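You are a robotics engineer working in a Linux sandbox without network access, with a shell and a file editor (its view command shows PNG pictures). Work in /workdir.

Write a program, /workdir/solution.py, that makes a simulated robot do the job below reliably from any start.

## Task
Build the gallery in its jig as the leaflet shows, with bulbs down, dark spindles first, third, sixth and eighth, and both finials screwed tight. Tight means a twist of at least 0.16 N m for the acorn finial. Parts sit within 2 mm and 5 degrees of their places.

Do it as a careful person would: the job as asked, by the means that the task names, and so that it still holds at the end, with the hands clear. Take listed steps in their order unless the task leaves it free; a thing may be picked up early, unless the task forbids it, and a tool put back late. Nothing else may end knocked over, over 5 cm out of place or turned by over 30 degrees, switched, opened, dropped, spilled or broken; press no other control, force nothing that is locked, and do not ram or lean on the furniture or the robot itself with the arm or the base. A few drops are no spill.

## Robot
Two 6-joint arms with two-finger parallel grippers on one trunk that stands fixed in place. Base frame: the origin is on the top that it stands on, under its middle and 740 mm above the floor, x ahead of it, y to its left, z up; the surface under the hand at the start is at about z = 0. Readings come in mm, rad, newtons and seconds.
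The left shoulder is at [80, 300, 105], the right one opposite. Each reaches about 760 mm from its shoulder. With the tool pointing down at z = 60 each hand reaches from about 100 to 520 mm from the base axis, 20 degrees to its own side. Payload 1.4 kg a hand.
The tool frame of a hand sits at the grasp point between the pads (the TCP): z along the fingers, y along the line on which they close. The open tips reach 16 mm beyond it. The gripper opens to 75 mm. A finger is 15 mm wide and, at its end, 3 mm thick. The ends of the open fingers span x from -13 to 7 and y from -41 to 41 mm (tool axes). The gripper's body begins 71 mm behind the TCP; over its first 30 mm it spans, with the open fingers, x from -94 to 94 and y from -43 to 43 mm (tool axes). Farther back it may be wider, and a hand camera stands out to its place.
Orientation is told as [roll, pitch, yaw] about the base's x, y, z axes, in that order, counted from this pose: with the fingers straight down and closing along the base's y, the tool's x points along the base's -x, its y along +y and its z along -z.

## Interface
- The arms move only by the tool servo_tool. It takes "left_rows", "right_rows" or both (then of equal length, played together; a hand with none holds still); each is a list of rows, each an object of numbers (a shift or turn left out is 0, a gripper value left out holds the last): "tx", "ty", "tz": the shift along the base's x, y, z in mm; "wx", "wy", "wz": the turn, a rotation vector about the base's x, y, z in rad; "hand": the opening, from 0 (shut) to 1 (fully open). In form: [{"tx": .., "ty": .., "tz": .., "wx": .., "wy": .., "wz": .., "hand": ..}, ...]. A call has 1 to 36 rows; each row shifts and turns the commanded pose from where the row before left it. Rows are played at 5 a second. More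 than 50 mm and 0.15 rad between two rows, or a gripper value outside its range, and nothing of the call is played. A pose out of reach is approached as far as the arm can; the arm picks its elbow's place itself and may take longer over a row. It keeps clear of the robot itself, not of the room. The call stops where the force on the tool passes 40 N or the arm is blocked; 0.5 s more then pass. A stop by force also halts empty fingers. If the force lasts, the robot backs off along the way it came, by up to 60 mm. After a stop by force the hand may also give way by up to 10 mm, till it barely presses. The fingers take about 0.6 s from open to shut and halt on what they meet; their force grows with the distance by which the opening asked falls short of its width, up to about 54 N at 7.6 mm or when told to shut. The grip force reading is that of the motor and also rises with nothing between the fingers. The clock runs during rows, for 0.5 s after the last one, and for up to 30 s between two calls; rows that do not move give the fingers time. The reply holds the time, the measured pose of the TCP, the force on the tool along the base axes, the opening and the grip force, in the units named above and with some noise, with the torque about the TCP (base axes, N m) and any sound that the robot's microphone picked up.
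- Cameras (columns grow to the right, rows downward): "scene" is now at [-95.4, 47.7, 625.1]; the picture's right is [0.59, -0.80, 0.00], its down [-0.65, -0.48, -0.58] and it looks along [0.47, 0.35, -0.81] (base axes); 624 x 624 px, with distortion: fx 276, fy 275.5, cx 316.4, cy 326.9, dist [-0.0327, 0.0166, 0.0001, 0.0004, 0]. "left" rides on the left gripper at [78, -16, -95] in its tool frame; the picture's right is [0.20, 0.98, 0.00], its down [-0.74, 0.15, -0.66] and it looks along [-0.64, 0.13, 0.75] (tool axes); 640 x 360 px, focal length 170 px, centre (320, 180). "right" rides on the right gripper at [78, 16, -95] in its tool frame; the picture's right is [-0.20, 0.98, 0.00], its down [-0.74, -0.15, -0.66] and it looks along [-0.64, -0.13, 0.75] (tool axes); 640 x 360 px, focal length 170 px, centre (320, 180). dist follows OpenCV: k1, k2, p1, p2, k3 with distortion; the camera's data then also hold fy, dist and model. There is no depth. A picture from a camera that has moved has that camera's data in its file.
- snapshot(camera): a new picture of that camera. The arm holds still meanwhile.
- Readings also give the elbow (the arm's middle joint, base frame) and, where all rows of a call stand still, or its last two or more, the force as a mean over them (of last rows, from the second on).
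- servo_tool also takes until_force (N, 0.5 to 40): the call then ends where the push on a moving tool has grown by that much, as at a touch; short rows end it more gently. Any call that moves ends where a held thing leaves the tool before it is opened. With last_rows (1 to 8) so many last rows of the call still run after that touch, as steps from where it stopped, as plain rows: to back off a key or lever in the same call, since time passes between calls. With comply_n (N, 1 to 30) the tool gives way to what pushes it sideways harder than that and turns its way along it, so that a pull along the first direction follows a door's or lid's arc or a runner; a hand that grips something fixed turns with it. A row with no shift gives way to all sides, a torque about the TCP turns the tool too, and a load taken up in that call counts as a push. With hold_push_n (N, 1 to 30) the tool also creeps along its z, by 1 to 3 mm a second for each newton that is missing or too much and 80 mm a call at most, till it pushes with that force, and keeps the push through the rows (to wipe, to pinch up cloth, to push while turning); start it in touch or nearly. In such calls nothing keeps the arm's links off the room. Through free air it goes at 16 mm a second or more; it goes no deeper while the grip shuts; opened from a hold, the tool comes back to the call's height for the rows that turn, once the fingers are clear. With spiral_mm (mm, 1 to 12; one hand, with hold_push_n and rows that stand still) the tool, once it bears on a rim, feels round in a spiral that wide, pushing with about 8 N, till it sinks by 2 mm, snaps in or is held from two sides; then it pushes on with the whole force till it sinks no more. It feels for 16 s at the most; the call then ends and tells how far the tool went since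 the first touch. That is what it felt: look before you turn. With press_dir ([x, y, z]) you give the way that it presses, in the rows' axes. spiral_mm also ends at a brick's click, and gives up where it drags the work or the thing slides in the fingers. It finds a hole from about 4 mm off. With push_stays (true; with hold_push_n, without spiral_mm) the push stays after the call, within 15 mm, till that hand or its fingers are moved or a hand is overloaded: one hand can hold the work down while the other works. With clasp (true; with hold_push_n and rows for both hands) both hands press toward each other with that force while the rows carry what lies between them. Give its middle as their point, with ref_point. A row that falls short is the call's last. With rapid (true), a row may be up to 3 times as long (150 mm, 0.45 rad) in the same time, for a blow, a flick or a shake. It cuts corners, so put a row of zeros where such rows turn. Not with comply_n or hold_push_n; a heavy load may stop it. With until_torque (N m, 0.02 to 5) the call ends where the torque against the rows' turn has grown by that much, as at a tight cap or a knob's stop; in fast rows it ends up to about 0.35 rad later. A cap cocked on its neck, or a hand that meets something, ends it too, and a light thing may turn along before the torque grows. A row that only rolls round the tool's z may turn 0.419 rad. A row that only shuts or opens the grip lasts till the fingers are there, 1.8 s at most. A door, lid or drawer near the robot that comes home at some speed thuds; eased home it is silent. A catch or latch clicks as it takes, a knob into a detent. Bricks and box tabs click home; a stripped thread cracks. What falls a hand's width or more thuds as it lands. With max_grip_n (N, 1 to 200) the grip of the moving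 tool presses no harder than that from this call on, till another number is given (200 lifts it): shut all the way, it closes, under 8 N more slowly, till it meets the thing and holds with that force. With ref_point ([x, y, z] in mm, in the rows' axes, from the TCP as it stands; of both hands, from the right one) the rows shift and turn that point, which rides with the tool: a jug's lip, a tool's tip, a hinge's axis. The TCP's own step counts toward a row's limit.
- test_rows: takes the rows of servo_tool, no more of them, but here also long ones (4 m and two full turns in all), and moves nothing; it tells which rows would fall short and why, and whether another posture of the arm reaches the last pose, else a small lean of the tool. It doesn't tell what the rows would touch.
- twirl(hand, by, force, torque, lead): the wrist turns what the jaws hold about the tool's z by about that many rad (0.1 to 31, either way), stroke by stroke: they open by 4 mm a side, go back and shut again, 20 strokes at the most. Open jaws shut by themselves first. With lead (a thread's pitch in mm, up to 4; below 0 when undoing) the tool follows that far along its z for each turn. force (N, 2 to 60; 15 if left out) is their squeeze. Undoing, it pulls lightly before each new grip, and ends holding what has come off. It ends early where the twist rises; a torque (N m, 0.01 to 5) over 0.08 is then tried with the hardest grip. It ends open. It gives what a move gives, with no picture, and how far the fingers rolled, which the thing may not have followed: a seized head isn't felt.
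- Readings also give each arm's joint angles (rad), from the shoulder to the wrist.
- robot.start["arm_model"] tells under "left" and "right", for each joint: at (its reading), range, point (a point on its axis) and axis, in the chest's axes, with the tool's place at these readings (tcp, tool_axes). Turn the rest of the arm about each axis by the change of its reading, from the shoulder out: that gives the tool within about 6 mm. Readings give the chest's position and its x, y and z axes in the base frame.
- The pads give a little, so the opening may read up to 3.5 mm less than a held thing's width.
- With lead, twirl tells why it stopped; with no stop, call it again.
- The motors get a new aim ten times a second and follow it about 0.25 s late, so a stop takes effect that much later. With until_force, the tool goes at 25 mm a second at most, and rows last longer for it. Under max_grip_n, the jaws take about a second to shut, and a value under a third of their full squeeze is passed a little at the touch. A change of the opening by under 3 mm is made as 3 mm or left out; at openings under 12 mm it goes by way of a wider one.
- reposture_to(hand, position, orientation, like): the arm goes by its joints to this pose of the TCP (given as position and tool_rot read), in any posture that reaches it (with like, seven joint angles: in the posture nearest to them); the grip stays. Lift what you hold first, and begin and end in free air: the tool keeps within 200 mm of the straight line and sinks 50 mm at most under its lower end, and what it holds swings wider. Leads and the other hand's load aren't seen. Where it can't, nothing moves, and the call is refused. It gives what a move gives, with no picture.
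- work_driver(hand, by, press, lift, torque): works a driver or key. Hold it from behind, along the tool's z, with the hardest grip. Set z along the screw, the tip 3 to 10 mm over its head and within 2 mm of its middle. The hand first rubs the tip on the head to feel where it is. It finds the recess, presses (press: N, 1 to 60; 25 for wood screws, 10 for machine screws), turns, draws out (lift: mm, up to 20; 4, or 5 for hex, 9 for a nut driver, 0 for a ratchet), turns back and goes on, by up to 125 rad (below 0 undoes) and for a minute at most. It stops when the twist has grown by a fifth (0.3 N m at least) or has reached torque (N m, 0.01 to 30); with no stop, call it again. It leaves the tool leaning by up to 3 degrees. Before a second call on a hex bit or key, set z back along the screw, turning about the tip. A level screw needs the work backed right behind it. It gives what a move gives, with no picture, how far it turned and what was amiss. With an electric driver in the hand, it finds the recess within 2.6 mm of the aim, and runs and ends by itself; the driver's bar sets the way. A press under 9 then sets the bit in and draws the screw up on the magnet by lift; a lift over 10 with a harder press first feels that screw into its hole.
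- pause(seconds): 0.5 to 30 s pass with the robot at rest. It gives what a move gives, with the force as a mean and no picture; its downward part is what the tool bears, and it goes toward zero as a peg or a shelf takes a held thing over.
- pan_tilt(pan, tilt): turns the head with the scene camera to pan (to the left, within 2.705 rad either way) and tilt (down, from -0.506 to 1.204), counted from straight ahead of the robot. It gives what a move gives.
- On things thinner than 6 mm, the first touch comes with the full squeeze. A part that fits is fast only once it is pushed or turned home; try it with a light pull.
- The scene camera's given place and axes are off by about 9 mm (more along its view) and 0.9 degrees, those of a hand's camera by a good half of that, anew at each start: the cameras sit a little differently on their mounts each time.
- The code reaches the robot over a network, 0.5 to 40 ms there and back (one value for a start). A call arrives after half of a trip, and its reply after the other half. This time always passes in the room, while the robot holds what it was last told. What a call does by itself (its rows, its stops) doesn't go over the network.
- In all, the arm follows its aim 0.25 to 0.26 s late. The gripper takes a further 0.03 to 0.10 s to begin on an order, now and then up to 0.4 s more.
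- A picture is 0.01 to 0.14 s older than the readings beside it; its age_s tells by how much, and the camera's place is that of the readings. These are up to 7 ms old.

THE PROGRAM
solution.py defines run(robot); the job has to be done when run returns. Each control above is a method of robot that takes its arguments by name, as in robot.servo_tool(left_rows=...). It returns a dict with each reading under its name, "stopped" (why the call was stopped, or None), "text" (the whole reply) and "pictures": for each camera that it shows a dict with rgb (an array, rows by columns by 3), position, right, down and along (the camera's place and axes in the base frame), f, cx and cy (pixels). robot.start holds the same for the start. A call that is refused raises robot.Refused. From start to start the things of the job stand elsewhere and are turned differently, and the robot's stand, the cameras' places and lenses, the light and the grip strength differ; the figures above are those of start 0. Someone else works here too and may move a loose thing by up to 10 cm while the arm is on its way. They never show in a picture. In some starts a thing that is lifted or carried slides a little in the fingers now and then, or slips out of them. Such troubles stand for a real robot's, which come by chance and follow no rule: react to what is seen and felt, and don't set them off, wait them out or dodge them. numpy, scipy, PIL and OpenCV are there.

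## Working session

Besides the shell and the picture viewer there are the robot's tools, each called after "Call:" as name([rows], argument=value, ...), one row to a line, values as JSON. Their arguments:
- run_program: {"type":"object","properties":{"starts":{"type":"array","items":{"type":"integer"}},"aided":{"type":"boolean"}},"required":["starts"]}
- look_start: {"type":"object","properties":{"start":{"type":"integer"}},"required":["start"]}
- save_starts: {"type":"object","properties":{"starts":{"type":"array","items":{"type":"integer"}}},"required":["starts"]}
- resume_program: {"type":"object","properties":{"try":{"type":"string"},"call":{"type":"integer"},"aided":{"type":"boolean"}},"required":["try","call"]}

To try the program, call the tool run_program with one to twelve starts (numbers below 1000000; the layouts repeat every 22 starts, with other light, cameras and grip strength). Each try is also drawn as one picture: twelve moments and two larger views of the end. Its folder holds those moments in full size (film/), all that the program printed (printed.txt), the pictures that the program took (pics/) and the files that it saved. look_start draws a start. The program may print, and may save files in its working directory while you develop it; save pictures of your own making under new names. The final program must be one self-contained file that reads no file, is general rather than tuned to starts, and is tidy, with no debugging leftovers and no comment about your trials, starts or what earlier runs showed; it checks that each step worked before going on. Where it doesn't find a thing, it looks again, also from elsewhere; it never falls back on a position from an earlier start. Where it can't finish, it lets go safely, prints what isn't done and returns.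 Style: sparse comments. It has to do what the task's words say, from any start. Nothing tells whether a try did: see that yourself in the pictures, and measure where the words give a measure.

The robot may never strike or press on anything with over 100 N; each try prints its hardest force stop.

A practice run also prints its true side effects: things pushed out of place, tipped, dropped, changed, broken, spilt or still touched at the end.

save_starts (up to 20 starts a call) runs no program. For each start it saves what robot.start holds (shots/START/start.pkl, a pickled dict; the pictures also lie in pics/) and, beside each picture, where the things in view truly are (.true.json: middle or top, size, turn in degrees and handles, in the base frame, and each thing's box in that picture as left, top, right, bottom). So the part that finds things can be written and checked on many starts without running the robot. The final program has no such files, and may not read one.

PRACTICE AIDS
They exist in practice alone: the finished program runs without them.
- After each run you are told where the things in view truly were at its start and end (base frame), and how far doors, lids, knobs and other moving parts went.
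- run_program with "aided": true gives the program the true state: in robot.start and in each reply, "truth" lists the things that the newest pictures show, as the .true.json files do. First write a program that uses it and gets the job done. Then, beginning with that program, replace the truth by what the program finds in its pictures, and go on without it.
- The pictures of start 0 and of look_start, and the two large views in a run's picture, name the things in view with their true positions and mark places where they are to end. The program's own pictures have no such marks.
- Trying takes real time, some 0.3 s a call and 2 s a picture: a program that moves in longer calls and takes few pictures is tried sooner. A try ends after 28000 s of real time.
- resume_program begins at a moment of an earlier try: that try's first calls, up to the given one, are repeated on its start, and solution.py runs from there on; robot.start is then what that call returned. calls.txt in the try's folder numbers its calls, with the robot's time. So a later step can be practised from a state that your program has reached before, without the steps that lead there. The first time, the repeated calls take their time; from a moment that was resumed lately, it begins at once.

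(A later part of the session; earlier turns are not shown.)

Call:
run_program(starts=[110,111,112,113,114,115,116,117,118,119,120,121])

```text
start 110: the program ran to its end; ended at 1289 s after 894 calls; force stops 0; side effects: none; picture: runs/037_start110/film.png
truly, at the start (base frame, mm): gallery jig middle [235.0, 330.0, 18.0], turned -90.0 degrees; gallery foot rail middle [235.0, 550.0, 62.0], turned 0.0 degrees; gallery top rail middle [301.0, 618.0, 17.0], turned -172.0 degrees; end post middle [130.0, 781.0, 39.0], turned 89.0 degrees; end post middle [185.0, 735.0, 39.0], turned -179.0 degrees; dark spindle middle [130.0, 80.0, 51.0], turned -89.0 degrees; dark spindle middle [185.0, 81.0, 51.0], turned -89.0 degrees; dark spindle middle [240.0, 82.0, 51.0], turned -89.0 degrees; dark spindle middle [295.0, 83.0, 51.0], turned -89.0 degrees; pale spindle middle [132.0, 5.0, 51.0], turned -89.0 degrees; pale spindle middle [187.0, 6.0, 51.0], turned -89.0 degrees; pale spindle middle [242.0, 7.0, 51.0], turned -89.0 degrees; pale spindle middle [297.0, 8.0, 51.0], turned -89.0 degrees; acorn finial middle [353.0, 769.0, 25.0], turned 81.0 degrees; acorn finial middle [428.0, 757.0, 14.0], turned 68.0 degrees; gallery leaflet middle [525.0, 330.0, 133.0], turned -90.0 degrees
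truly, at the end (base frame, mm): gallery jig middle [235.0, 330.0, 18.0], turned -90.0 degrees; gallery foot rail middle [235.0, 330.0, 79.0], turned 90.0 degrees; gallery top rail middle [235.0, 329.0, 114.0], turned -90.0 degrees; end post middle [235.0, 202.0, 76.0], turned -50.0 degrees; end post middle [236.0, 457.0, 76.0], turned 170.0 degrees; dark spindle middle [235.0, 428.0, 76.0], turned 74.0 degrees; dark spindle middle [235.0, 372.0, 76.0], turned 44.0 degrees; dark spindle middle [235.0, 288.0, 76.0], turned -44.0 degrees; dark spindle middle [235.0, 232.0, 76.0], turned -43.0 degrees; pale spindle middle [235.0, 400.0, 76.0], turned 74.0 degrees; pale spindle middle [235.0, 344.0, 76.0], turned -30.0 degrees; pale spindle middle [235.0, 316.0, 76.0], turned -30.0 degrees; pale spindle middle [235.0, 260.0, 76.0], turned -46.0 degrees; acorn finial middle [235.0, 457.0, 138.0], turned -95.0 degrees; acorn finial middle [235.0, 203.0, 138.0], turned 30.0 degrees; left gallery parts board middle [235.0, 645.0, 5.0], turned -90.0 degrees
truly, parts that move: vice jaw slides from 0 (shut) to 80 (open) mm: -0 at the start, -0 to -0 on the way, -0 at the end
done 14 t 1288.8

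start 111: the program ran to its end; ended at 667 s after 199 calls; force stops 1, the hardest at 43 N; side effects: none; picture: runs/037_start111/film.png
truly, at the start (base frame, mm): gallery jig middle [335.0, 330.0, 18.0], turned -90.0 degrees; gallery foot rail middle [335.0, 550.0, 62.0], turned 0.0 degrees; gallery top rail middle [294.0, 627.0, 17.0], turned 4.0 degrees; end post middle [279.0, 749.0, 39.0], turned -148.0 degrees; end post middle [346.0, 820.0, 11.0], turned 1.0 degrees; dark spindle middle [235.0, 90.0, 51.0], turned -90.0 degrees; dark spindle middle [290.0, 90.0, 51.0], turned -90.0 degrees; dark spindle middle [345.0, 90.0, 51.0], turned -90.0 degrees; dark spindle middle [400.0, 90.0, 51.0], turned -90.0 degrees; pale spindle middle [235.0, 15.0, 51.0], turned -90.0 degrees; pale spindle middle [290.0, 15.0, 51.0], turned -90.0 degrees; pale spindle middle [345.0, 15.0, 51.0], turned -90.0 degrees; pale spindle middle [400.0, 15.0, 51.0], turned -90.0 degrees; acorn finial middle [381.0, 683.0, 25.0], turned 93.0 degrees; acorn finial middle [483.0, 766.0, 25.0], turned 1.0 degrees; gallery leaflet middle [625.0, 330.0, 133.0], turned -90.0 degrees
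truly, at the end (base frame, mm): gallery jig middle [335.0, 330.0, 18.0], turned -90.0 degrees; gallery foot rail middle [335.0, 550.0, 62.0], turned 0.0 degrees; gallery top rail middle [294.0, 627.0, 17.0], turned 4.0 degrees; end post middle [346.0, 820.0, 11.0], turned 1.0 degrees; dark spindle middle [235.0, 90.0, 51.0], turned -90.0 degrees; dark spindle middle [290.0, 90.0, 51.0], turned -90.0 degrees; dark spindle middle [345.0, 90.0, 51.0], turned -90.0 degrees; dark spindle middle [400.0, 90.0, 51.0], turned -90.0 degrees; pale spindle middle [235.0, 15.0, 51.0], turned -90.0 degrees; pale spindle middle [290.0, 15.0, 51.0], turned -90.0 degrees; pale spindle middle [345.0, 15.0, 51.0], turned -90.0 degrees; pale spindle middle [400.0, 15.0, 51.0], turned -90.0 degrees; acorn finial middle [483.0, 766.0, 25.0], turned 1.0 degrees; left gallery parts board middle [335.0, 645.0, 5.0], turned -90.0 degrees
truly, parts that move: vice jaw slides from 0 (shut) to 80 (open) mm: -0 at the start, -0 to -0 on the way, -0 at the end; vice screw bar turns from 0 (shut) to 200 (open) degrees: -0 at the start, -0 to -0 on the way, -0 at the end
FAILED the post is not to be found
done 0 t 667.3

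start 112: the program ran to its end; ended at 1287 s after 918 calls; force stops 0; side effects: none; picture: runs/037_start112/film.png
truly, at the start (base frame, mm): gallery jig middle [389.0, 101.0, 18.0], turned 169.0 degrees; gallery foot rail middle [385.0, 300.0, 62.0], turned 0.0 degrees; gallery top rail middle [385.0, 375.0, 17.0], turned 0.0 degrees; end post middle [176.0, 456.0, 30.0], turned -148.0 degrees; end post middle [310.0, 575.0, 11.0], turned -171.0 degrees; dark spindle middle [276.0, -150.0, 51.0], turned -90.0 degrees; dark spindle middle [331.0, -150.0, 51.0], turned -90.0 degrees; dark spindle middle [386.0, -151.0, 51.0], turned -90.0 degrees; dark spindle middle [441.0, -151.0, 51.0], turned -90.0 degrees; pale spindle middle [275.0, -225.0, 51.0], turned -90.0 degrees; pale spindle middle [330.0, -225.0, 51.0], turned -90.0 degrees; pale spindle middle [385.0, -226.0, 51.0], turned -90.0 degrees; pale spindle middle [440.0, -226.0, 51.0], turned -90.0 degrees; acorn finial middle [584.0, 519.0, 12.0], turned -111.0 degrees; right gallery parts board middle [375.0, -226.0, 11.0], turned -90.0 degrees; left gallery parts board middle [385.0, 395.0, 5.0], turned -90.0 degrees
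truly, at the end (base frame, mm): gallery jig middle [389.0, 101.0, 18.0], turned 169.0 degrees; gallery foot rail middle [389.0, 101.0, 79.0], turned -11.0 degrees; gallery top rail middle [389.0, 102.0, 114.0], turned -11.0 degrees; end post middle [514.0, 76.0, 76.0], turned 114.0 degrees; end post middle [264.0, 127.0, 76.0], turned -19.0 degrees; dark spindle middle [485.0, 82.0, 76.0], turned -52.0 degrees; dark spindle middle [430.0, 93.0, 76.0], turned -61.0 degrees; dark spindle middle [348.0, 110.0, 76.0], turned -70.0 degrees; dark spindle middle [293.0, 121.0, 76.0], turned -147.0 degrees; pale spindle middle [457.0, 87.0, 76.0], turned -38.0 degrees; pale spindle middle [402.0, 98.0, 76.0], turned -72.0 degrees; pale spindle middle [375.0, 104.0, 76.0], turned -70.0 degrees; pale spindle middle [320.0, 115.0, 76.0], turned -86.0 degrees; acorn finial middle [264.0, 126.0, 138.0], turned 49.0 degrees; acorn finial middle [513.0, 76.0, 138.0], turned 163.0 degrees; left gallery parts board middle [385.0, 395.0, 5.0], turned -90.0 degrees
done 14 t 1287.4

start 113: the program ran to its end; ended at 1133 s after 790 calls; force stops 0; side effects: none; picture: runs/037_start113/film.png
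truly, at the start (base frame, mm): gallery jig middle [235.0, 330.0, 18.0], turned -90.0 degrees; gallery foot rail middle [235.0, 550.0, 62.0], turned 0.0 degrees; gallery top rail middle [235.0, 625.0, 17.0], turned 0.0 degrees; end post middle [106.0, 746.0, 39.0], turned -26.0 degrees; end post middle [205.0, 762.0, 39.0], turned -96.0 degrees; dark spindle middle [148.0, 89.0, 51.0], turned -90.0 degrees; dark spindle middle [203.0, 88.0, 51.0], turned -90.0 degrees; dark spindle middle [258.0, 88.0, 51.0], turned -90.0 degrees; dark spindle middle [313.0, 88.0, 51.0], turned -90.0 degrees; pale spindle middle [147.0, 14.0, 51.0], turned -90.0 degrees; pale spindle middle [202.0, 13.0, 51.0], turned -90.0 degrees; pale spindle middle [257.0, 13.0, 51.0], turned -90.0 degrees; pale spindle middle [312.0, 13.0, 51.0], turned -90.0 degrees; acorn finial middle [349.0, 750.0, 25.0], turned -46.0 degrees; acorn finial middle [388.0, 677.0, 25.0], turned 133.0 degrees; gallery leaflet middle [525.0, 330.0, 133.0], turned -90.0 degrees
truly, at the end (base frame, mm): gallery jig middle [235.0, 330.0, 18.0], turned -90.0 degrees; gallery foot rail middle [235.0, 330.0, 79.0], turned 90.0 degrees; gallery top rail middle [235.0, 330.0, 114.0], turned 90.0 degrees; end post middle [235.0, 457.0, 76.0], turned -35.0 degrees; end post middle [235.0, 203.0, 76.0], turned 142.0 degrees; dark spindle middle [235.0, 428.0, 76.0], turned 60.0 degrees; dark spindle middle [235.0, 372.0, 76.0], turned -45.0 degrees; dark spindle middle [235.0, 288.0, 76.0], turned -45.0 degrees; dark spindle middle [235.0, 232.0, 76.0], turned -60.0 degrees; pale spindle middle [235.0, 400.0, 76.0], turned 75.0 degrees; pale spindle middle [235.0, 344.0, 76.0], turned -30.0 degrees; pale spindle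 middle [235.0, 316.0, 76.0], turned -45.0 degrees; pale spindle middle [235.0, 260.0, 76.0], turned -45.0 degrees; acorn finial middle [235.0, 203.0, 138.0], turned 81.0 degrees; acorn finial middle [235.0, 457.0, 138.0], turned -20.0 degrees; left gallery parts board middle [235.0, 645.0, 5.0], turned -90.0 degrees
truly, parts that move: vice jaw slides from 0 (shut) to 80 (open) mm: -0 at the start, -0 to -0 on the way, -0 at the end
done 14 t 1133.3

start 114: the program ran to its end; ended at 1619 s after 967 calls; force stops 0; side effects: none; picture: runs/037_start114/film.png
truly, at the start (base frame, mm): gallery jig middle [335.0, 330.0, 18.0], turned -90.0 degrees; gallery foot rail middle [335.0, 550.0, 62.0], turned 0.0 degrees; gallery top rail middle [335.0, 625.0, 17.0], turned 0.0 degrees; end post middle [138.0, 676.0, 11.0], turned 110.0 degrees; end post middle [361.0, 670.0, 39.0], turned 121.0 degrees; dark spindle middle [235.0, 90.0, 51.0], turned -90.0 degrees; dark spindle middle [290.0, 90.0, 51.0], turned -90.0 degrees; dark spindle middle [345.0, 90.0, 51.0], turned -90.0 degrees; dark spindle middle [400.0, 90.0, 51.0], turned -90.0 degrees; pale spindle middle [235.0, 15.0, 51.0], turned -90.0 degrees; pale spindle middle [290.0, 15.0, 51.0], turned -90.0 degrees; pale spindle middle [345.0, 15.0, 51.0], turned -90.0 degrees; pale spindle middle [400.0, 15.0, 51.0], turned -90.0 degrees; acorn finial middle [455.0, 774.0, 25.0], turned 43.0 degrees; acorn finial middle [464.0, 688.0, 25.0], turned -152.0 degrees; gallery leaflet middle [627.0, 344.0, 133.0], turned -90.0 degrees
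truly, at the end (base frame, mm): gallery jig middle [335.0, 330.0, 18.0], turned -90.0 degrees; gallery foot rail middle [335.0, 330.0, 79.0], turned 90.0 degrees; gallery top rail middle [335.0, 330.0, 114.0], turned 90.0 degrees; end post middle [336.0, 456.0, 76.0], turned -143.0 degrees; end post middle [335.0, 203.0, 76.0], turned 7.0 degrees; dark spindle middle [335.0, 428.0, 76.0], turned 46.0 degrees; dark spindle middle [335.0, 372.0, 76.0], turned -35.0 degrees; dark spindle middle [335.0, 288.0, 76.0], turned -61.0 degrees; dark spindle middle [335.0, 232.0, 76.0], turned -73.0 degrees; pale spindle middle [335.0, 399.0, 76.0], turned -15.0 degrees; pale spindle middle [335.0, 344.0, 76.0], turned -45.0 degrees; pale spindle middle [335.0, 316.0, 76.0], turned -48.0 degrees; pale spindle middle [335.0, 260.0, 76.0], turned -41.0 degrees; acorn finial middle [335.0, 203.0, 138.0], turned -169.0 degrees; acorn finial middle [335.0, 457.0, 138.0], turned 44.0 degrees; left gallery parts board middle [335.0, 645.0, 5.0], turned -90.0 degrees
truly, parts that move: vice screw bar turns from 0 (shut) to 200 (open) degrees: -0 at the start, -0 to -0 on the way, -0 at the end
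done 14 t 1618.9

start 115: the program ran to its end; ended at 1171 s after 817 calls; force stops 0; side effects: none; picture: runs/037_start115/film.png
truly, at the start (base frame, mm): gallery jig middle [235.0, 330.0, 18.0], turned -90.0 degrees; gallery foot rail middle [235.0, 550.0, 62.0], turned 0.0 degrees; gallery top rail middle [294.0, 628.0, 17.0], turned 172.0 degrees; end post middle [150.0, 739.0, 39.0], turned -36.0 degrees; end post middle [213.0, 781.0, 39.0], turned 15.0 degrees; dark spindle middle [127.0, 81.0, 51.0], turned -89.0 degrees; dark spindle middle [182.0, 82.0, 51.0], turned -89.0 degrees; dark spindle middle [237.0, 83.0, 51.0], turned -89.0 degrees; dark spindle middle [292.0, 84.0, 51.0], turned -89.0 degrees; pale spindle middle [128.0, 6.0, 51.0], turned -89.0 degrees; pale spindle middle [183.0, 7.0, 51.0], turned -89.0 degrees; pale spindle middle [238.0, 8.0, 51.0], turned -89.0 degrees; pale spindle middle [293.0, 9.0, 51.0], turned -89.0 degrees; acorn finial middle [300.0, 747.0, 25.0], turned 164.0 degrees; acorn finial middle [389.0, 771.0, 25.0], turned 78.0 degrees; gallery leaflet middle [532.0, 303.0, 133.0], turned -90.0 degrees
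truly, at the end (base frame, mm): gallery jig middle [235.0, 330.0, 18.0], turned -90.0 degrees; gallery foot rail middle [235.0, 330.0, 79.0], turned 90.0 degrees; gallery top rail middle [235.0, 329.0, 114.0], turned -90.0 degrees; end post middle [235.0, 456.0, 76.0], turned -51.0 degrees; end post middle [235.0, 202.0, 76.0], turned -130.0 degrees; dark spindle middle [235.0, 428.0, 76.0], turned 74.0 degrees; dark spindle middle [235.0, 372.0, 76.0], turned -15.0 degrees; dark spindle middle [235.0, 288.0, 76.0], turned -45.0 degrees; dark spindle middle [235.0, 232.0, 76.0], turned -47.0 degrees; pale spindle middle [235.0, 400.0, 76.0], turned 75.0 degrees; pale spindle middle [235.0, 344.0, 76.0], turned -31.0 degrees; pale spindle middle [235.0, 316.0, 76.0], turned -29.0 degrees; pale spindle middle [235.0, 260.0, 76.0], turned -44.0 degrees; acorn finial middle [235.0, 457.0, 138.0], turned -11.0 degrees; acorn finial middle [235.0, 203.0, 138.0], turned -152.0 degrees; left gallery parts board middle [235.0, 645.0, 5.0], turned -90.0 degrees
truly, parts that move: vice jaw slides from 0 (shut) to 80 (open) mm: -0 at the start, -0 to -0 on the way, -0 at the end
done 14 t 1171.1

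start 116: the program ran to its end; ended at 1204 s after 815 calls; force stops 0; side effects: none; picture: runs/037_start116/film.png
truly, at the start (base frame, mm): gallery jig middle [335.0, 330.0, 18.0], turned -90.0 degrees; gallery foot rail middle [335.0, 550.0, 62.0], turned 0.0 degrees; gallery top rail middle [335.0, 625.0, 17.0], turned 0.0 degrees; end post middle [218.0, 734.0, 39.0], turned -52.0 degrees; end post middle [374.0, 722.0, 39.0], turned 29.0 degrees; dark spindle middle [235.0, 90.0, 51.0], turned -90.0 degrees; dark spindle middle [290.0, 90.0, 51.0], turned -90.0 degrees; dark spindle middle [345.0, 90.0, 51.0], turned -90.0 degrees; dark spindle middle [400.0, 90.0, 51.0], turned -90.0 degrees; pale spindle middle [235.0, 15.0, 51.0], turned -90.0 degrees; pale spindle middle [290.0, 15.0, 51.0], turned -90.0 degrees; pale spindle middle [345.0, 15.0, 51.0], turned -90.0 degrees; pale spindle middle [400.0, 15.0, 51.0], turned -90.0 degrees; acorn finial middle [528.0, 743.0, 14.0], turned -70.0 degrees; acorn finial middle [450.0, 705.0, 25.0], turned -180.0 degrees; gallery leaflet middle [627.0, 411.0, 133.0], turned -89.0 degrees
truly, at the end (base frame, mm): gallery jig middle [335.0, 330.0, 18.0], turned -90.0 degrees; gallery foot rail middle [335.0, 330.0, 79.0], turned 90.0 degrees; gallery top rail middle [336.0, 330.0, 114.0], turned 90.0 degrees; end post middle [336.0, 457.0, 76.0], turned -52.0 degrees; end post middle [335.0, 203.0, 76.0], turned -97.0 degrees; dark spindle middle [335.0, 428.0, 76.0], turned 43.0 degrees; dark spindle middle [335.0, 372.0, 76.0], turned -31.0 degrees; dark spindle middle [335.0, 288.0, 76.0], turned -61.0 degrees; dark spindle middle [335.0, 232.0, 76.0], turned -60.0 degrees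; pale spindle middle [335.0, 400.0, 76.0], turned -15.0 degrees; pale spindle middle [335.0, 344.0, 76.0], turned -46.0 degrees; pale spindle middle [335.0, 316.0, 76.0], turned -45.0 degrees; pale spindle middle [335.0, 260.0, 76.0], turned -44.0 degrees; acorn finial middle [335.0, 203.0, 138.0], turned 13.0 degrees; acorn finial middle [335.0, 457.0, 138.0], turned 3.0 degrees; left gallery parts board middle [335.0, 645.0, 5.0], turned -90.0 degrees
truly, parts that move: vice jaw slides from 0 (shut) to 80 (open) mm: -0 at the start, -0 to -0 on the way, -0 at the end; vice screw bar turns from 0 (shut) to 200 (open) degrees: -0 at the start, -0 to -0 on the way, -0 at the end
done 14 t 1203.5

start 117: the program ran to its end; ended at 1362 s after 874 calls; force stops 0; side effects: none; picture: runs/037_start117/film.png
truly, at the start (base frame, mm): gallery jig middle [235.0, 330.0, 18.0], turned -90.0 degrees; gallery foot rail middle [235.0, 550.0, 62.0], turned 0.0 degrees; gallery top rail middle [235.0, 625.0, 17.0], turned 0.0 degrees; end post middle [102.0, 831.0, 11.0], turned -171.0 degrees; end post middle [254.0, 781.0, 39.0], turned -116.0 degrees; dark spindle middle [135.0, 90.0, 51.0], turned -90.0 degrees; dark spindle middle [190.0, 90.0, 51.0], turned -90.0 degrees; dark spindle middle [245.0, 90.0, 51.0], turned -90.0 degrees; dark spindle middle [300.0, 90.0, 51.0], turned -90.0 degrees; pale spindle middle [135.0, 15.0, 51.0], turned -90.0 degrees; pale spindle middle [190.0, 15.0, 51.0], turned -90.0 degrees; pale spindle middle [245.0, 15.0, 51.0], turned -90.0 degrees; pale spindle middle [300.0, 15.0, 51.0], turned -90.0 degrees; acorn finial middle [327.0, 821.0, 13.0], turned 134.0 degrees; acorn finial middle [431.0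, 727.0, 12.0], turned -95.0 degrees; gallery leaflet middle [515.0, 356.0, 133.0], turned -90.0 degrees
truly, at the end (base frame, mm): gallery jig middle [235.0, 330.0, 18.0], turned -90.0 degrees; gallery foot rail middle [235.0, 329.0, 79.0], turned 90.0 degrees; gallery top rail middle [236.0, 329.0, 114.0], turned 90.0 degrees; end post middle [235.0, 203.0, 76.0], turned -82.0 degrees; end post middle [235.0, 457.0, 76.0], turned -110.0 degrees; dark spindle middle [235.0, 428.0, 76.0], turned 60.0 degrees; dark spindle middle [235.0, 372.0, 76.0], turned 60.0 degrees; dark spindle middle [235.0, 288.0, 76.0], turned -32.0 degrees; dark spindle middle [235.0, 231.0, 76.0], turned -54.0 degrees; pale spindle middle [235.0, 400.0, 76.0], turned 75.0 degrees; pale spindle middle [235.0, 344.0, 76.0], turned 60.0 degrees; pale spindle middle [235.0, 316.0, 76.0], turned -32.0 degrees; pale spindle middle [235.0, 260.0, 76.0], turned -46.0 degrees; acorn finial middle [235.0, 202.0, 138.0], turned 54.0 degrees; acorn finial middle [235.0, 456.0, 138.0], turned 91.0 degrees; left gallery parts board middle [235.0, 645.0, 5.0], turned -90.0 degrees
truly, parts that move: vice jaw slides from 0 (shut) to 80 (open) mm: -0 at the start, -0 to -0 on the way, -0 at the end
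done 14 t 1362.1

start 118: the program ran to its end; ended at 1242 s after 891 calls; force stops 0; side effects: none; picture: runs/037_start118/film.png
truly, at the start (base frame, mm): gallery jig middle [335.0, 330.0, 18.0], turned -90.0 degrees; gallery foot rail middle [295.0, 546.0, 62.0], turned -172.0 degrees; gallery top rail middle [335.0, 625.0, 17.0], turned 0.0 degrees; end post middle [219.0, 722.0, 39.0], turned -121.0 degrees; end post middle [439.0, 786.0, 39.0], turned 58.0 degrees; dark spindle middle [235.0, 90.0, 51.0], turned -90.0 degrees; dark spindle middle [290.0, 90.0, 51.0], turned -90.0 degrees; dark spindle middle [345.0, 90.0, 51.0], turned -90.0 degrees; dark spindle middle [400.0, 90.0, 51.0], turned -90.0 degrees; pale spindle middle [235.0, 15.0, 51.0], turned -90.0 degrees; pale spindle middle [290.0, 15.0, 51.0], turned -90.0 degrees; pale spindle middle [345.0, 15.0, 51.0], turned -90.0 degrees; pale spindle middle [400.0, 15.0, 51.0], turned -90.0 degrees; acorn finial middle [386.0, 768.0, 25.0], turned 4.0 degrees; acorn finial middle [488.0, 745.0, 25.0], turned -140.0 degrees; gallery leaflet middle [631.0, 286.0, 133.0], turned -90.0 degrees
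truly, at the end (base frame, mm): gallery jig middle [335.0, 330.0, 18.0], turned -90.0 degrees; gallery foot rail middle [335.0, 330.0, 79.0], turned -90.0 degrees; gallery top rail middle [335.0, 330.0, 114.0], turned 90.0 degrees; end post middle [336.0, 457.0, 76.0], turned -120.0 degrees; end post middle [335.0, 203.0, 76.0], turned -71.0 degrees; dark spindle middle [335.0, 428.0, 76.0], turned 48.0 degrees; dark spindle middle [335.0, 372.0, 76.0], turned -29.0 degrees; dark spindle middle [335.0, 288.0, 76.0], turned -61.0 degrees; dark spindle middle [335.0, 232.0, 76.0], turned -59.0 degrees; pale spindle middle [335.0, 400.0, 76.0], turned -14.0 degrees; pale spindle middle [335.0, 344.0, 76.0], turned -46.0 degrees; pale spindle middle [335.0, 316.0, 76.0], turned -45.0 degrees; pale spindle middle [335.0, 260.0, 76.0], turned -45.0 degrees; acorn finial middle [335.0, 457.0, 138.0], turned -178.0 degrees; acorn finial middle [335.0, 203.0, 138.0], turned -18.0 degrees; left gallery parts board middle [335.0, 645.0, 5.0], turned -90.0 degrees
truly, parts that move: vice jaw slides from 0 (shut) to 80 (open) mm: -0 at the start, -0 to -0 on the way, -0 at the end; vice screw bar turns from 0 (shut) to 200 (open) degrees: -0 at the start, -0 to -0 on the way, -0 at the end
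done 14 t 1242.2

start 119: the program ran to its end; ended at 1174 s after 773 calls; force stops 0; side effects: none; picture: runs/037_start119/film.png
truly, at the start (base frame, mm): gallery jig middle [235.0, 330.0, 18.0], turned -90.0 degrees; gallery foot rail middle [235.0, 550.0, 62.0], turned 0.0 degrees; gallery top rail middle [235.0, 625.0, 17.0], turned 0.0 degrees; end post middle [149.0, 764.0, 39.0], turned -47.0 degrees; end post middle [247.0, 680.0, 39.0], turned 5.0 degrees; dark spindle middle [135.0, 90.0, 51.0], turned -90.0 degrees; dark spindle middle [190.0, 90.0, 51.0], turned -90.0 degrees; dark spindle middle [245.0, 90.0, 51.0], turned -90.0 degrees; dark spindle middle [300.0, 90.0, 51.0], turned -90.0 degrees; pale spindle middle [135.0, 15.0, 51.0], turned -90.0 degrees; pale spindle middle [190.0, 15.0, 51.0], turned -90.0 degrees; pale spindle middle [245.0, 15.0, 51.0], turned -90.0 degrees; pale spindle middle [300.0, 15.0, 51.0], turned -90.0 degrees; acorn finial middle [349.0, 779.0, 25.0], turned 135.0 degrees; acorn finial middle [350.0, 705.0, 25.0], turned -180.0 degrees; gallery leaflet middle [525.0, 343.0, 133.0], turned -92.0 degrees
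truly, at the end (base frame, mm): gallery jig middle [235.0, 330.0, 18.0], turned -90.0 degrees; gallery foot rail middle [235.0, 330.0, 79.0], turned 90.0 degrees; gallery top rail middle [235.0, 331.0, 114.0], turned 90.0 degrees; end post middle [235.0, 204.0, 76.0], turned 173.0 degrees; end post middle [235.0, 458.0, 76.0], turned -5.0 degrees; dark spindle middle [235.0, 428.0, 76.0], turned 75.0 degrees; dark spindle middle [235.0, 372.0, 76.0], turned -30.0 degrees; dark spindle middle [235.0, 288.0, 76.0], turned -45.0 degrees; dark spindle middle [235.0, 232.0, 76.0], turned -60.0 degrees; pale spindle middle [235.0, 400.0, 76.0], turned 74.0 degrees; pale spindle middle [235.0, 344.0, 76.0], turned -17.0 degrees; pale spindle middle [235.0, 316.0, 76.0], turned -75.0 degrees; pale spindle middle [235.0, 260.0, 76.0], turned -45.0 degrees; acorn finial middle [235.0, 203.0, 138.0], turned -104.0 degrees; acorn finial middle [235.0, 457.0, 138.0], turned 13.0 degrees; left gallery parts board middle [235.0, 645.0, 5.0], turned -90.0 degrees
truly, parts that move: vice jaw slides from 0 (shut) to 80 (open) mm: -0 at the start, -0 to -0 on the way, -0 at the end
done 14 t 1174.4

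start 120: the program ran to its end; ended at 572 s after 176 calls; force stops 0; side effects: none; picture: runs/037_start120/film.png
truly, at the start (base frame, mm): gallery jig middle [335.0, 330.0, 18.0], turned -90.0 degrees; gallery foot rail middle [335.0, 550.0, 62.0], turned 0.0 degrees; gallery top rail middle [335.0, 625.0, 17.0], turned 0.0 degrees; end post middle [129.0, 681.0, 11.0], turned 91.0 degrees; end post middle [292.0, 755.0, 39.0], turned -150.0 degrees; dark spindle middle [235.0, 90.0, 51.0], turned -90.0 degrees; dark spindle middle [290.0, 90.0, 51.0], turned -90.0 degrees; dark spindle middle [345.0, 90.0, 51.0], turned -90.0 degrees; dark spindle middle [400.0, 90.0, 51.0], turned -90.0 degrees; pale spindle middle [235.0, 15.0, 51.0], turned -90.0 degrees; pale spindle middle [290.0, 15.0, 51.0], turned -90.0 degrees; pale spindle middle [345.0, 15.0, 51.0], turned -90.0 degrees; pale spindle middle [400.0, 15.0, 51.0], turned -90.0 degrees; acorn finial middle [417.0, 730.0, 25.0], turned -121.0 degrees; acorn finial middle [488.0, 749.0, 25.0], turned -172.0 degrees; gallery leaflet middle [619.0, 334.0, 133.0], turned -91.0 degrees
truly, at the end (base frame, mm): gallery jig middle [335.0, 330.0, 18.0], turned -90.0 degrees; gallery foot rail middle [335.0, 550.0, 62.0], turned 0.0 degrees; gallery top rail middle [335.0, 625.0, 17.0], turned 0.0 degrees; dark spindle middle [235.0, 90.0, 51.0], turned -90.0 degrees; dark spindle middle [290.0, 90.0, 51.0], turned -90.0 degrees; dark spindle middle [345.0, 90.0, 51.0], turned -90.0 degrees; dark spindle middle [400.0, 90.0, 51.0], turned -90.0 degrees; pale spindle middle [235.0, 15.0, 51.0], turned -90.0 degrees; pale spindle middle [290.0, 15.0, 51.0], turned -90.0 degrees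; pale spindle middle [345.0, 15.0, 51.0], turned -90.0 degrees; pale spindle middle [400.0, 15.0, 51.0], turned -90.0 degrees; acorn finial middle [488.0, 749.0, 25.0], turned -172.0 degrees; left gallery parts board middle [335.0, 645.0, 5.0], turned -90.0 degrees
truly, parts that move: vice screw bar turns from 0 (shut) to 200 (open) degrees: -0 at the start, -0 to -0 on the way, -0 at the end; vice jaw slides from 0 (shut) to 80 (open) mm: -0 at the start, -0 to -0 on the way, -0 at the end
FAILED the post is not to be found
done 0 t 571.6

start 121: the program ran to its end; ended at 1155 s after 815 calls; force stops 0; side effects: none; picture: runs/037_start121/film.png
truly, at the start (base frame, mm): gallery jig middle [355.0, 321.0, 18.0], turned 1.0 degrees; gallery foot rail middle [318.0, 516.0, 62.0], turned 0.0 degrees; gallery top rail middle [318.0, 591.0, 17.0], turned 0.0 degrees; end post middle [187.0, 736.0, 39.0], turned 29.0 degrees; end post middle [350.0, 642.0, 39.0], turned -174.0 degrees; dark spindle middle [239.0, 88.0, 51.0], turned -91.0 degrees; dark spindle middle [294.0, 87.0, 51.0], turned -91.0 degrees; dark spindle middle [349.0, 86.0, 51.0], turned -91.0 degrees; dark spindle middle [404.0, 85.0, 51.0], turned -91.0 degrees; pale spindle middle [238.0, 13.0, 51.0], turned -91.0 degrees; pale spindle middle [293.0, 12.0, 51.0], turned -91.0 degrees; pale spindle middle [348.0, 11.0, 51.0], turned -91.0 degrees; pale spindle middle [403.0, 10.0, 51.0], turned -91.0 degrees; acorn finial middle [381.0, 696.0, 25.0], turned -54.0 degrees; acorn finial middle [453.0, 648.0, 25.0], turned -85.0 degrees; gallery leaflet middle [630.0, 303.0, 133.0], turned -90.0 degrees
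truly, at the end (base frame, mm): gallery jig middle [355.0, 321.0, 18.0], turned 1.0 degrees; gallery foot rail middle [355.0, 321.0, 79.0], turned 1.0 degrees; gallery top rail middle [356.0, 321.0, 114.0], turned 1.0 degrees; end post middle [229.0, 319.0, 76.0], turned -11.0 degrees; end post middle [483.0, 324.0, 76.0], turned 142.0 degrees; dark spindle middle [453.0, 323.0, 76.0], turned -44.0 degrees; dark spindle middle [397.0, 322.0, 76.0], turned -45.0 degrees; dark spindle middle [313.0, 320.0, 76.0], turned -43.0 degrees; dark spindle middle [257.0, 319.0, 76.0], turned -42.0 degrees; pale spindle middle [425.0, 322.0, 76.0], turned -26.0 degrees; pale spindle middle [369.0, 321.0, 76.0], turned -28.0 degrees; pale spindle middle [341.0, 321.0, 76.0], turned -43.0 degrees; pale spindle middle [285.0, 320.0, 76.0], turned -27.0 degrees; acorn finial middle [482.0, 324.0, 138.0], turned 109.0 degrees; acorn finial middle [228.0, 319.0, 138.0], turned 104.0 degrees; left gallery parts board middle [317.0, 611.0, 5.0], turned -90.0 degrees
truly, parts that move: vice jaw slides from 0 (shut) to 80 (open) mm: -0 at the start, -0 to -0 on the way, -0 at the end; vice screw bar turns from 0 (shut) to 200 (open) degrees: -0 at the start, -0 to -0 on the way, -0 at the end
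done 14 t 1154.7
```

```bash
cd /workdir; for s in 111 120 114; do echo == $s; grep -E "PICK|CHECKPOINT survey|stopped|no way|Trouble" runs/037_start$s/log.txt | cut -c1-170 | head -50; done
```

```text
== 111
PICK leaflet [588. 326. 133.] axis [-0. -1. -0.] lean 0 rating 0.90 100 100 100 98 79 94 100 85 6.6s
PICK foot rail [328. 548.  62.] axis [-1.    0.01  0.  ] lean 0 rating 0.83 77 90 92 72 90 87 81 7.6s
PICK top rail [ 687. -194.    8.] axis [0.02 1.   0.  ] lean 0 rating 0.46 45 48 52 25 44 50 6.6s
PICK top rail [ 713. -198.    8.] axis [-0.02 -1.    0.  ] lean 0 rating 0.45 47 52 56 43 43 44 44 44 37 5.2s
PICK top rail [ 414. -362.   17.] axis [-1.  0.  0.] lean 0 rating 0.57 73 62 79 45 38 48 7.5s
PICK top rail [ 418. -391.    8.] axis [ 1.   -0.01 -0.  ] lean 0 rating 0.61 67 59 76 82 64 50 61 48 60 5.5s
PICK top rail [289. 592.  17.] axis [-1.   -0.06  0.  ] lean 0 rating 0.54 64 55 31 40 43 84 57 8.3s
PICK top rail [288. 625.  17.] axis [-1.   -0.07  0.  ] lean 0 rating 0.73 66 65 73 74 89 76 34 64 71 93 72 6.5s
PICK board [329. 642.   5.] axis [ 1.   -0.01 -0.  ] lean 0 rating 0.77 71 57 88 77 76 83 58 99 77 89 57 10.8s
PICK post [275. 747.  39.] axis [-0.   -0.01  1.  ] lean 1 rating 0.77 94 71 71 83 90 63 14.0s
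PICK post [275. 747.  39.] axis [-0.   -0.01  1.  ] lean 0 rating 0.74 93 69 70 83 88 65 62 70 74 9.8s
PICK post [697. 902.  12.] axis [0.01 1.   0.01] lean 90 rating 0.55 70 71 70 70 57 45 51 60 65 29 29 15.6s
PICK post [697. 901.  12.] axis [-0.  1.  0.] lean 90 rating 0.57 71 70 70 75 55 46 59 69 66 32 37 10.4s
PICK post [692. 786.  12.] axis [ 0.28 -0.96  0.  ] lean 90 rating 0.51 56 46 59 62 47 47 57 50 43 38 15.8s
PICK post [693. 789.  12.] axis [-0.35  0.94  0.  ] lean 90 rating 0.46 55 46 61 64 46 50 58 46 40 39 33 28 34 16.2s
PICK post [552.  69.  12.] axis [-0.04  1.    0.  ] lean 90 rating 0.47 51 36 45 44 43 57 57 15.9s
PICK post [548.  82.  12.] axis [-0.14  0.99  0.  ] lean 90 rating 0.47 51 56 57 40 47 47 43 51 43 45 9.2s
PICK post [690. 858.  12.] axis [-0.02  1.    0.  ] lean 90 rating 0.47 67 59 59 75 55 30 54 70 22 47 39 37 36 23 18.2s
PICK post [689. 846.  12.] axis [-0.01  1.    0.  ] lean 90 rating 0.48 65 62 60 72 49 59 66 28 49 40 40 35 23 28 38 53 16.9s
PICK post [692. 873.  12.] axis [-0.01 -1.    0.01] lean 90 rating 0.61 62 64 76 76 67 33 9.2s
PICK post [695. 890.  12.] axis [-0.05  1.    0.02] lean 89 rating 0.59 76 78 73 71 54 38 48 52 42 8.5s
PICK post [ 696. -165.   12.] axis [-0.  1.  0.] lean 90 rating 0.54 59 49 60 42 66 10.7s
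PICK post [ 695. -140.   12.] axis [ 0.13  0.99 -0.01] lean 91 rating 0.48 55 62 51 50 81 33 28 50 10.1s
PICK post [698. 914.  12.] axis [-0.12  0.99  0.  ] lean 90 rating 0.61 62 67 69 64 57 49 61 61 61 12.1s
PICK post [699. 906.  12.] axis [-0.13  0.99  0.  ] lean 90 rating 0.62 68 68 67 68 49 54 64 55 60 9.6s
PICK post [ 568. -357.   18.] axis [-0.93 -0.36 -0.06] lean 93 rating 0.56 73 53 77 45 53 51 11.2s
PICK post [ 588. -377.   12.] axis [-0.97 -0.23  0.  ] lean 90 rating 0.58 76 57 66 65 67 35 53 53 61 8.7s
PICK post [ 699. -329.   12.] axis [0.19 0.98 0.  ] lean 90 rating 0.47 54 32 61 5.3s
  [142] stopped: stopped in row 9 (right hand): the force on the tool passed its limit at 43 N (the readings are from after the stop); the commanded pose is now the measu
PICK post [ 701. -303.   12.] axis [0.16 0.99 0.  ] lean 90 rating 0.49 61 38 54 47 51 5.1s
PICK post [697. -98.  12.] axis [ 0.16 -0.99  0.  ] lean 90 rating 0.48 65 52 49 56 34 6.4s
PICK post [ 706. -106.   12.] axis [ 0.01 -1.    0.  ] lean 90 rating 0.40 66 53 64 56 21 27 35 29 9.0s
PICK post [517. 886.  25.] axis [ 0.9   0.43 -0.09] lean 95 rating 0.57 57 75 42 5.9s
PICK post [516. 892.  24.] axis [ 0.83  0.55 -0.11] lean 96 rating 0.59 61 75 46 3.4s
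PICK post [482. 826.  16.] axis [ 0.26 -0.96  0.07] lean 86 rating 0.61 67 58 63 6.7s
PICK post [465. 856.  12.] axis [ 1.   -0.07 -0.01] lean 91 rating 0.72 79 78 61 3.4s
PICK post [692. 769.  12.] axis [-0.23  0.97  0.  ] lean 90 rating 0.56 62 58 66 72 25 30 8.5s
PICK post [684. 801.  12.] axis [-0.01  1.    0.  ] lean 90 rating 0.45 64 51 57 66 26 29 29 42 32 9.0s
PICK post [ 686. -127.   17.] axis [ 0.5   0.82 -0.27] lean 105 rating 0.53 47 55 52 47 87 9.6s
PICK post [ 694. -147.   12.] axis [ 0.07  1.   -0.01] lean 90 rating 0.48 55 55 50 46 88 43 25 44 9.1s
PICK post [ 570. -352.   19.] axis [0.93 0.35 0.11] lean 84 rating 0.60 73 63 69 62 45 58 11.3s
PICK post [ 590. -375.   12.] axis [-1.  -0.1 -0. ] lean 90 rating 0.55 85 66 50 64 44 44 51 49 59 8.5s
PICK post [686. 853.  12.] axis [ 0.01 -1.    0.  ] lean 90 rating 0.55 56 70 64 69 39 38 54 53 12.1s
PICK post [685. 845.  12.] axis [ 0.02 -1.    0.  ] lean 90 rating 0.49 62 61 53 69 42 32 51 47 35 30 59 11.5s
    raise Trouble(f'the {thing.kind} is not to be found')
<run_path>.Trouble: the post is not to be found
== 120
PICK leaflet [593. 331. 133.] axis [-0.01 -1.    0.  ] lean 0 rating 0.94 100 100 100 100 84 100 100 100 6.9s
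PICK foot rail [339. 548.  62.] axis [-1.  0. -0.] lean 0 rating 0.88 92 95 90 81 89 89 89 7.8s
PICK top rail [339. 623.  17.] axis [ 1. -0. -0.] lean 0 rating 0.87 83 77 100 91 94 92 85 6.7s
PICK board [339. 642.   4.] axis [-1.  0. -0.] lean 0 rating 0.86 84 80 87 93 87 93 67 98 6.8s
PICK post [297. 752.  39.] axis [-0.   -0.01  1.  ] lean 0 rating 0.77 90 58 90 8.8s
PICK post [297. 753.  39.] axis [-0.   -0.01  1.  ] lean 0 rating 0.84 90 55 92 92 89 92 6.9s
PICK post [ 704. -283.   12.] axis [-0.03  1.    0.  ] lean 90 rating 0.50 46 47 54 42 67 10.3s
PICK post [ 706. -282.   12.] axis [0.08 1.   0.  ] lean 90 rating 0.50 52 52 53 37 61 5.8s
PICK post [ 702. -151.   12.] axis [ 0.1 -1.   0. ] lean 90 rating 0.44 40 34 52 34 66 10.9s
PICK post [ 703. -135.   13.] axis [ 0.48  0.85 -0.23] lean 103 rating 0.48 45 51 56 41 70 38 42 48 9.8s
PICK post [ 560. -361.   18.] axis [0.99 0.14 0.03] lean 88 rating 0.53 100 65 16 71 65 48 56 12.3s
PICK post [ 574. -379.   12.] axis [ 0.99  0.1  -0.  ] lean 90 rating 0.51 100 61 42 71 55 58 38 40 34 57 11.2s
PICK post [702. 787.  12.] axis [-0.29  0.96  0.  ] lean 90 rating 0.47 59 42 49 61 42 39 45 32 13.4s
PICK post [731. 802.  18.] axis [-0.64  0.73  0.25] lean 76 rating 0.43 62 46 30 68 29 60 39 43 39 36 40 13.4s
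PICK post [ 705. -279.   12.] axis [-0.11  0.99  0.  ] lean 90 rating 0.47 39 44 44 47 66 8.9s
PICK post [ 705. -269.   12.] axis [-0.1  1.   0. ] lean 90 rating 0.48 37 47 55 40 64 5.7s
PICK post [ 706. -173.   12.] axis [0.04 1.   0.  ] lean 90 rating 0.53 55 55 50 46 60 8.8s
PICK post [ 704. -160.   13.] axis [ 0.32  0.93 -0.18] lean 100 rating 0.48 46 49 50 33 71 48 47 44 9.0s
PICK post [ 572. -360.   14.] axis [0.98 0.14 0.13] lean 83 rating 0.57 69 58 53 69 70 51 46 10.2s
PICK post [ 586. -375.   12.] axis [1.   0.08 0.  ] lean 90 rating 0.54 73 60 47 66 54 52 52 42 53 64 8.7s
PICK post [702. 767.  12.] axis [-0.21  0.98  0.  ] lean 90 rating 0.48 57 48 65 59 26 23 11.6s
PICK post [734. 776.  15.] axis [ 0.46 -0.87 -0.17] lean 100 rating 0.50 68 53 68 67 43 42 34 35 38 9.6s
PICK post [ 707. -340.   12.] axis [-0.07 -1.   -0.01] lean 90 rating 0.70 68 78 70 5.5s
PICK post [ 702. -338.   12.] axis [-0.03 -1.   -0.02] lean 91 rating 0.55 79 82 73 48 41 20 6.1s
PICK post [378. 919.  16.] axis [-0.7   0.7  -0.15] lean 98 rating 0.79 83 81 6.6s
PICK post [395. 940.  12.] axis [-0.99  0.14  0.01] lean 90 rating 0.82 88 83 2.1s
PICK post [436. 784.  47.] axis [ 0.45  0.86 -0.23] lean 104 rating 0.65 70 67 7.9s
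PICK post [429. 772.  51.] axis [ 0.63  0.77 -0.13] lean 97 rating 0.70 75 71 3.3s
PICK post [491. 818.  38.] axis [ 0.11 -0.97  0.22] lean 77 rating 0.70 82 74 51 8.1s
PICK post [466. 838.  35.] axis [ 0.97 -0.25 -0.01] lean 90 rating 0.70 70 83 51 4.3s
PICK post [ 703. -146.   12.] axis [ 0.13  0.99 -0.  ] lean 90 rating 0.51 48 53 50 43 72 8.6s
PICK post [ 708. -173.   12.] axis [0.14 0.99 0.  ] lean 90 rating 0.46 47 56 60 46 62 27 34 37 9.2s
PICK post [411. 716.  33.] axis [ 0.54  0.61 -0.58] lean 125 rating 0.56 69 60 80 47 53 54 37 10.0s
PICK post [411. 716.  32.] axis [ 0.54  0.61 -0.58] lean 125 rating 0.49 64 69 80 44 60 49 43 34 57 22 8.2s
PICK post [ 552. -355.   17.] axis [-0.97 -0.19 -0.13] lean 98 rating 0.53 62 51 63 46 45 62 11.2s
PICK post [ 578. -367.   12.] axis [0.84 0.54 0.  ] lean 90 rating 0.54 45 48 33 64 65 57 41 59 58 64 9.9s
PICK post [ 365. -334.   12.] axis [-0.98 -0.22  0.  ] lean 90 rating 0.41 47 30 15 50 44 41 12.6s
PICK post [ 339. -340.   34.] axis [0.99 0.14 0.  ] lean 90 rating 0.44 34 51 64 56 53 25 45 12.0s
    raise Trouble(f'the {thing.kind} is not to be found')
<run_path>.Trouble: the post is not to be found
== 114
PICK leaflet [591. 343. 133.] axis [-0. -1.  0.] lean 0 rating 0.94 100 100 100 100 81 100 100 100 6.6s
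PICK foot rail [327. 549.  62.] axis [-1.  0. -0.] lean 0 rating 0.90 91 97 90 83 92 89 95 7.8s
PICK top rail [327. 624.  17.] axis [ 1.  0. -0.] lean 0 rating 0.86 87 57 92 90 97 93 97 83 6.8s
PICK board [327. 644.   4.] axis [ 1. -0.  0.] lean 0 rating 0.85 79 86 80 96 91 90 65 92 6.9s
PICK post [353. 670.  39.] axis [-0. -0.  1.] lean 0 rating 0.80 78 68 75 95 84 80 87 9.5s
PICK post [354. 670.  39.] axis [-0. -0.  1.] lean 0 rating 0.83 79 71 79 98 81 84 87 89 97 74 9.1s
PICK post [ 698. -124.   12.] axis [-0.01  1.    0.  ] lean 90 rating 0.49 47 41 46 72 36 56 10.6s
PICK post [ 701. -150.   12.] axis [-0.  1.  0.] lean 90 rating 0.43 47 33 48 71 31 58 35 28 39 8.6s
PICK post [695. 896.  12.] axis [-0.04  1.    0.03] lean 88 rating 0.57 78 73 67 69 56 30 41 46 12.3s
PICK post [694. 908.  12.] axis [-0.04 -1.   -0.  ] lean 90 rating 0.59 70 68 62 64 60 50 35 45 65 8.6s
PICK post [693. 867.  12.] axis [0.08 1.   0.  ] lean 90 rating 0.52 61 60 63 66 41 25 49 12.3s
PICK post [686. 898.  17.] axis [ 0.53 -0.79 -0.31] lean 108 rating 0.56 72 61 59 75 48 59 58 47 52 45 44 41 11.7s
PICK post [676. 916.  21.] axis [-0.45  0.86  0.26] lean 75 rating 0.52 68 74 56 70 57 38 29 34 46 53 49 40 13.8s
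PICK post [688. 921.  14.] axis [ 0.6  -0.75 -0.28] lean 106 rating 0.58 70 64 64 66 59 48 45 49 59 59 55 53 13.3s
PICK post [692. 789.  12.] axis [-0.24  0.97  0.  ] lean 90 rating 0.49 57 48 56 61 36 26 9.4s
PICK post [723. 795.  16.] axis [ 0.64 -0.72 -0.26] lean 105 rating 0.42 31 54 48 68 40 46 30 26 37 9.9s
PICK post [ 697. -158.   12.] axis [0.01 1.   0.  ] lean 90 rating 0.47 36 35 53 70 31 60 9.5s
PICK post [ 698. -174.   12.] axis [-0.23 -0.97  0.  ] lean 90 rating 0.46 54 50 57 60 45 60 19 35 34 9.9s
PICK post [687. 913.  12.] axis [-0.13  0.99  0.02] lean 89 rating 0.52 79 60 61 69 75 44 33 34 31 10.9s
PICK post [687. 913.  12.] axis [-0.13  0.99  0.02] lean 89 rating 0.50 78 60 62 66 68 38 28 33 28 8.1s
PICK post [434. 756.  29.] axis [ 0.52  0.62 -0.59] lean 126 rating 0.61 72 67 73 38 79 44 11.1s
PICK post [440. 757.  31.] axis [-0.34 -0.8   0.49] lean 60 rating 0.51 70 52 68 81 54 49 25 60 27 8.4s
PICK post [ 699. -341.   12.] axis [0.04 1.   0.01] lean 90 rating 0.74 74 81 73 5.9s
PICK post [ 690. -339.   12.] axis [-0.05 -1.   -0.01] lean 91 rating 0.56 81 82 65 56 42 21 6.0s
PICK post [352. 914.  16.] axis [ 0.59 -0.79  0.17] lean 80 rating 0.79 86 77 6.6s
PICK post [348. 935.  12.] axis [-0.98  0.18 -0.  ] lean 90 rating 0.72 90 63 2.1s
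PICK post [ 426. -339.   12.] axis [ 0.07 -1.    0.  ] lean 90 rating 0.52 65 41 52 7.5s
PICK post [ 426. -339.   12.] axis [ 0.07 -1.    0.  ] lean 90 rating 0.47 66 45 47 13 56 64 6.0s
PICK post [448. 781.  21.] axis [-0.27 -0.96  0.02] lean 89 rating 0.76 86 77 72 9.2s
PICK post [449. 779.  21.] axis [0.31 0.95 0.02] lean 89 rating 0.74 86 69 73 4.7s
PICK post [ 698. -161.   12.] axis [ 0.01 -1.    0.  ] lean 90 rating 0.52 46 47 49 74 45 58 9.1s
PICK post [ 700. -163.   12.] axis [-0.03  1.   -0.  ] lean 90 rating 0.45 43 50 48 77 47 54 31 27 38 9.0s
PICK post [435. 759.  29.] axis [-0.54 -0.68  0.49] lean 61 rating 0.61 69 68 76 35 78 56 10.2s
PICK post [435. 758.  30.] axis [-0.54 -0.68  0.49] lean 61 rating 0.50 70 55 77 37 80 54 43 45 21 7.2s
PICK post [ 565. -360.   16.] axis [-0.94 -0.34 -0.07] lean 94 rating 0.52 67 50 76 44 44 44 11.5s
PICK post [ 547. -373.   12.] axis [1.   0.01 0.  ] lean 90 rating 0.48 78 27 67 46 42 54 50 56 45 7.8s
PICK post [135. 663.  12.] axis [-0.92 -0.4   0.  ] lean 90 rating 0.43 43 49 43 41 12.5s
PICK post [130. 675.  12.] axis [-0.94 -0.35  0.  ] lean 90 rating 0.57 34 46 81 57 71 52 63 8.8s
PICK finial [457. 687.  25.] axis [-0.01 -0.    1.  ] lean 1 rating 0.83 43 58 95 89 79 93 95 96 93 95 14.1s
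PICK finial [456. 687.  25.] axis [-0.01 -0.    1.  ] lean 1 rating 0.84 45 40 97 87 78 97 96 97 87 95 95 93 92 12.7s
PICK finial [448. 774.  25.] axis [-0.01 -0.    1.  ] lean 1 rating 0.84 59 42 90 85 78 97 89 95 97 97 99 86 15.5s
PICK finial [448. 774.  25.] axis [-0.01 -0.01  1.  ] lean 1 rating 0.88 89 39 90 81 82 96 94 94 96 96 98 86 95 96 97 14.9s
CHECKPOINT survey call 188 t 626
```

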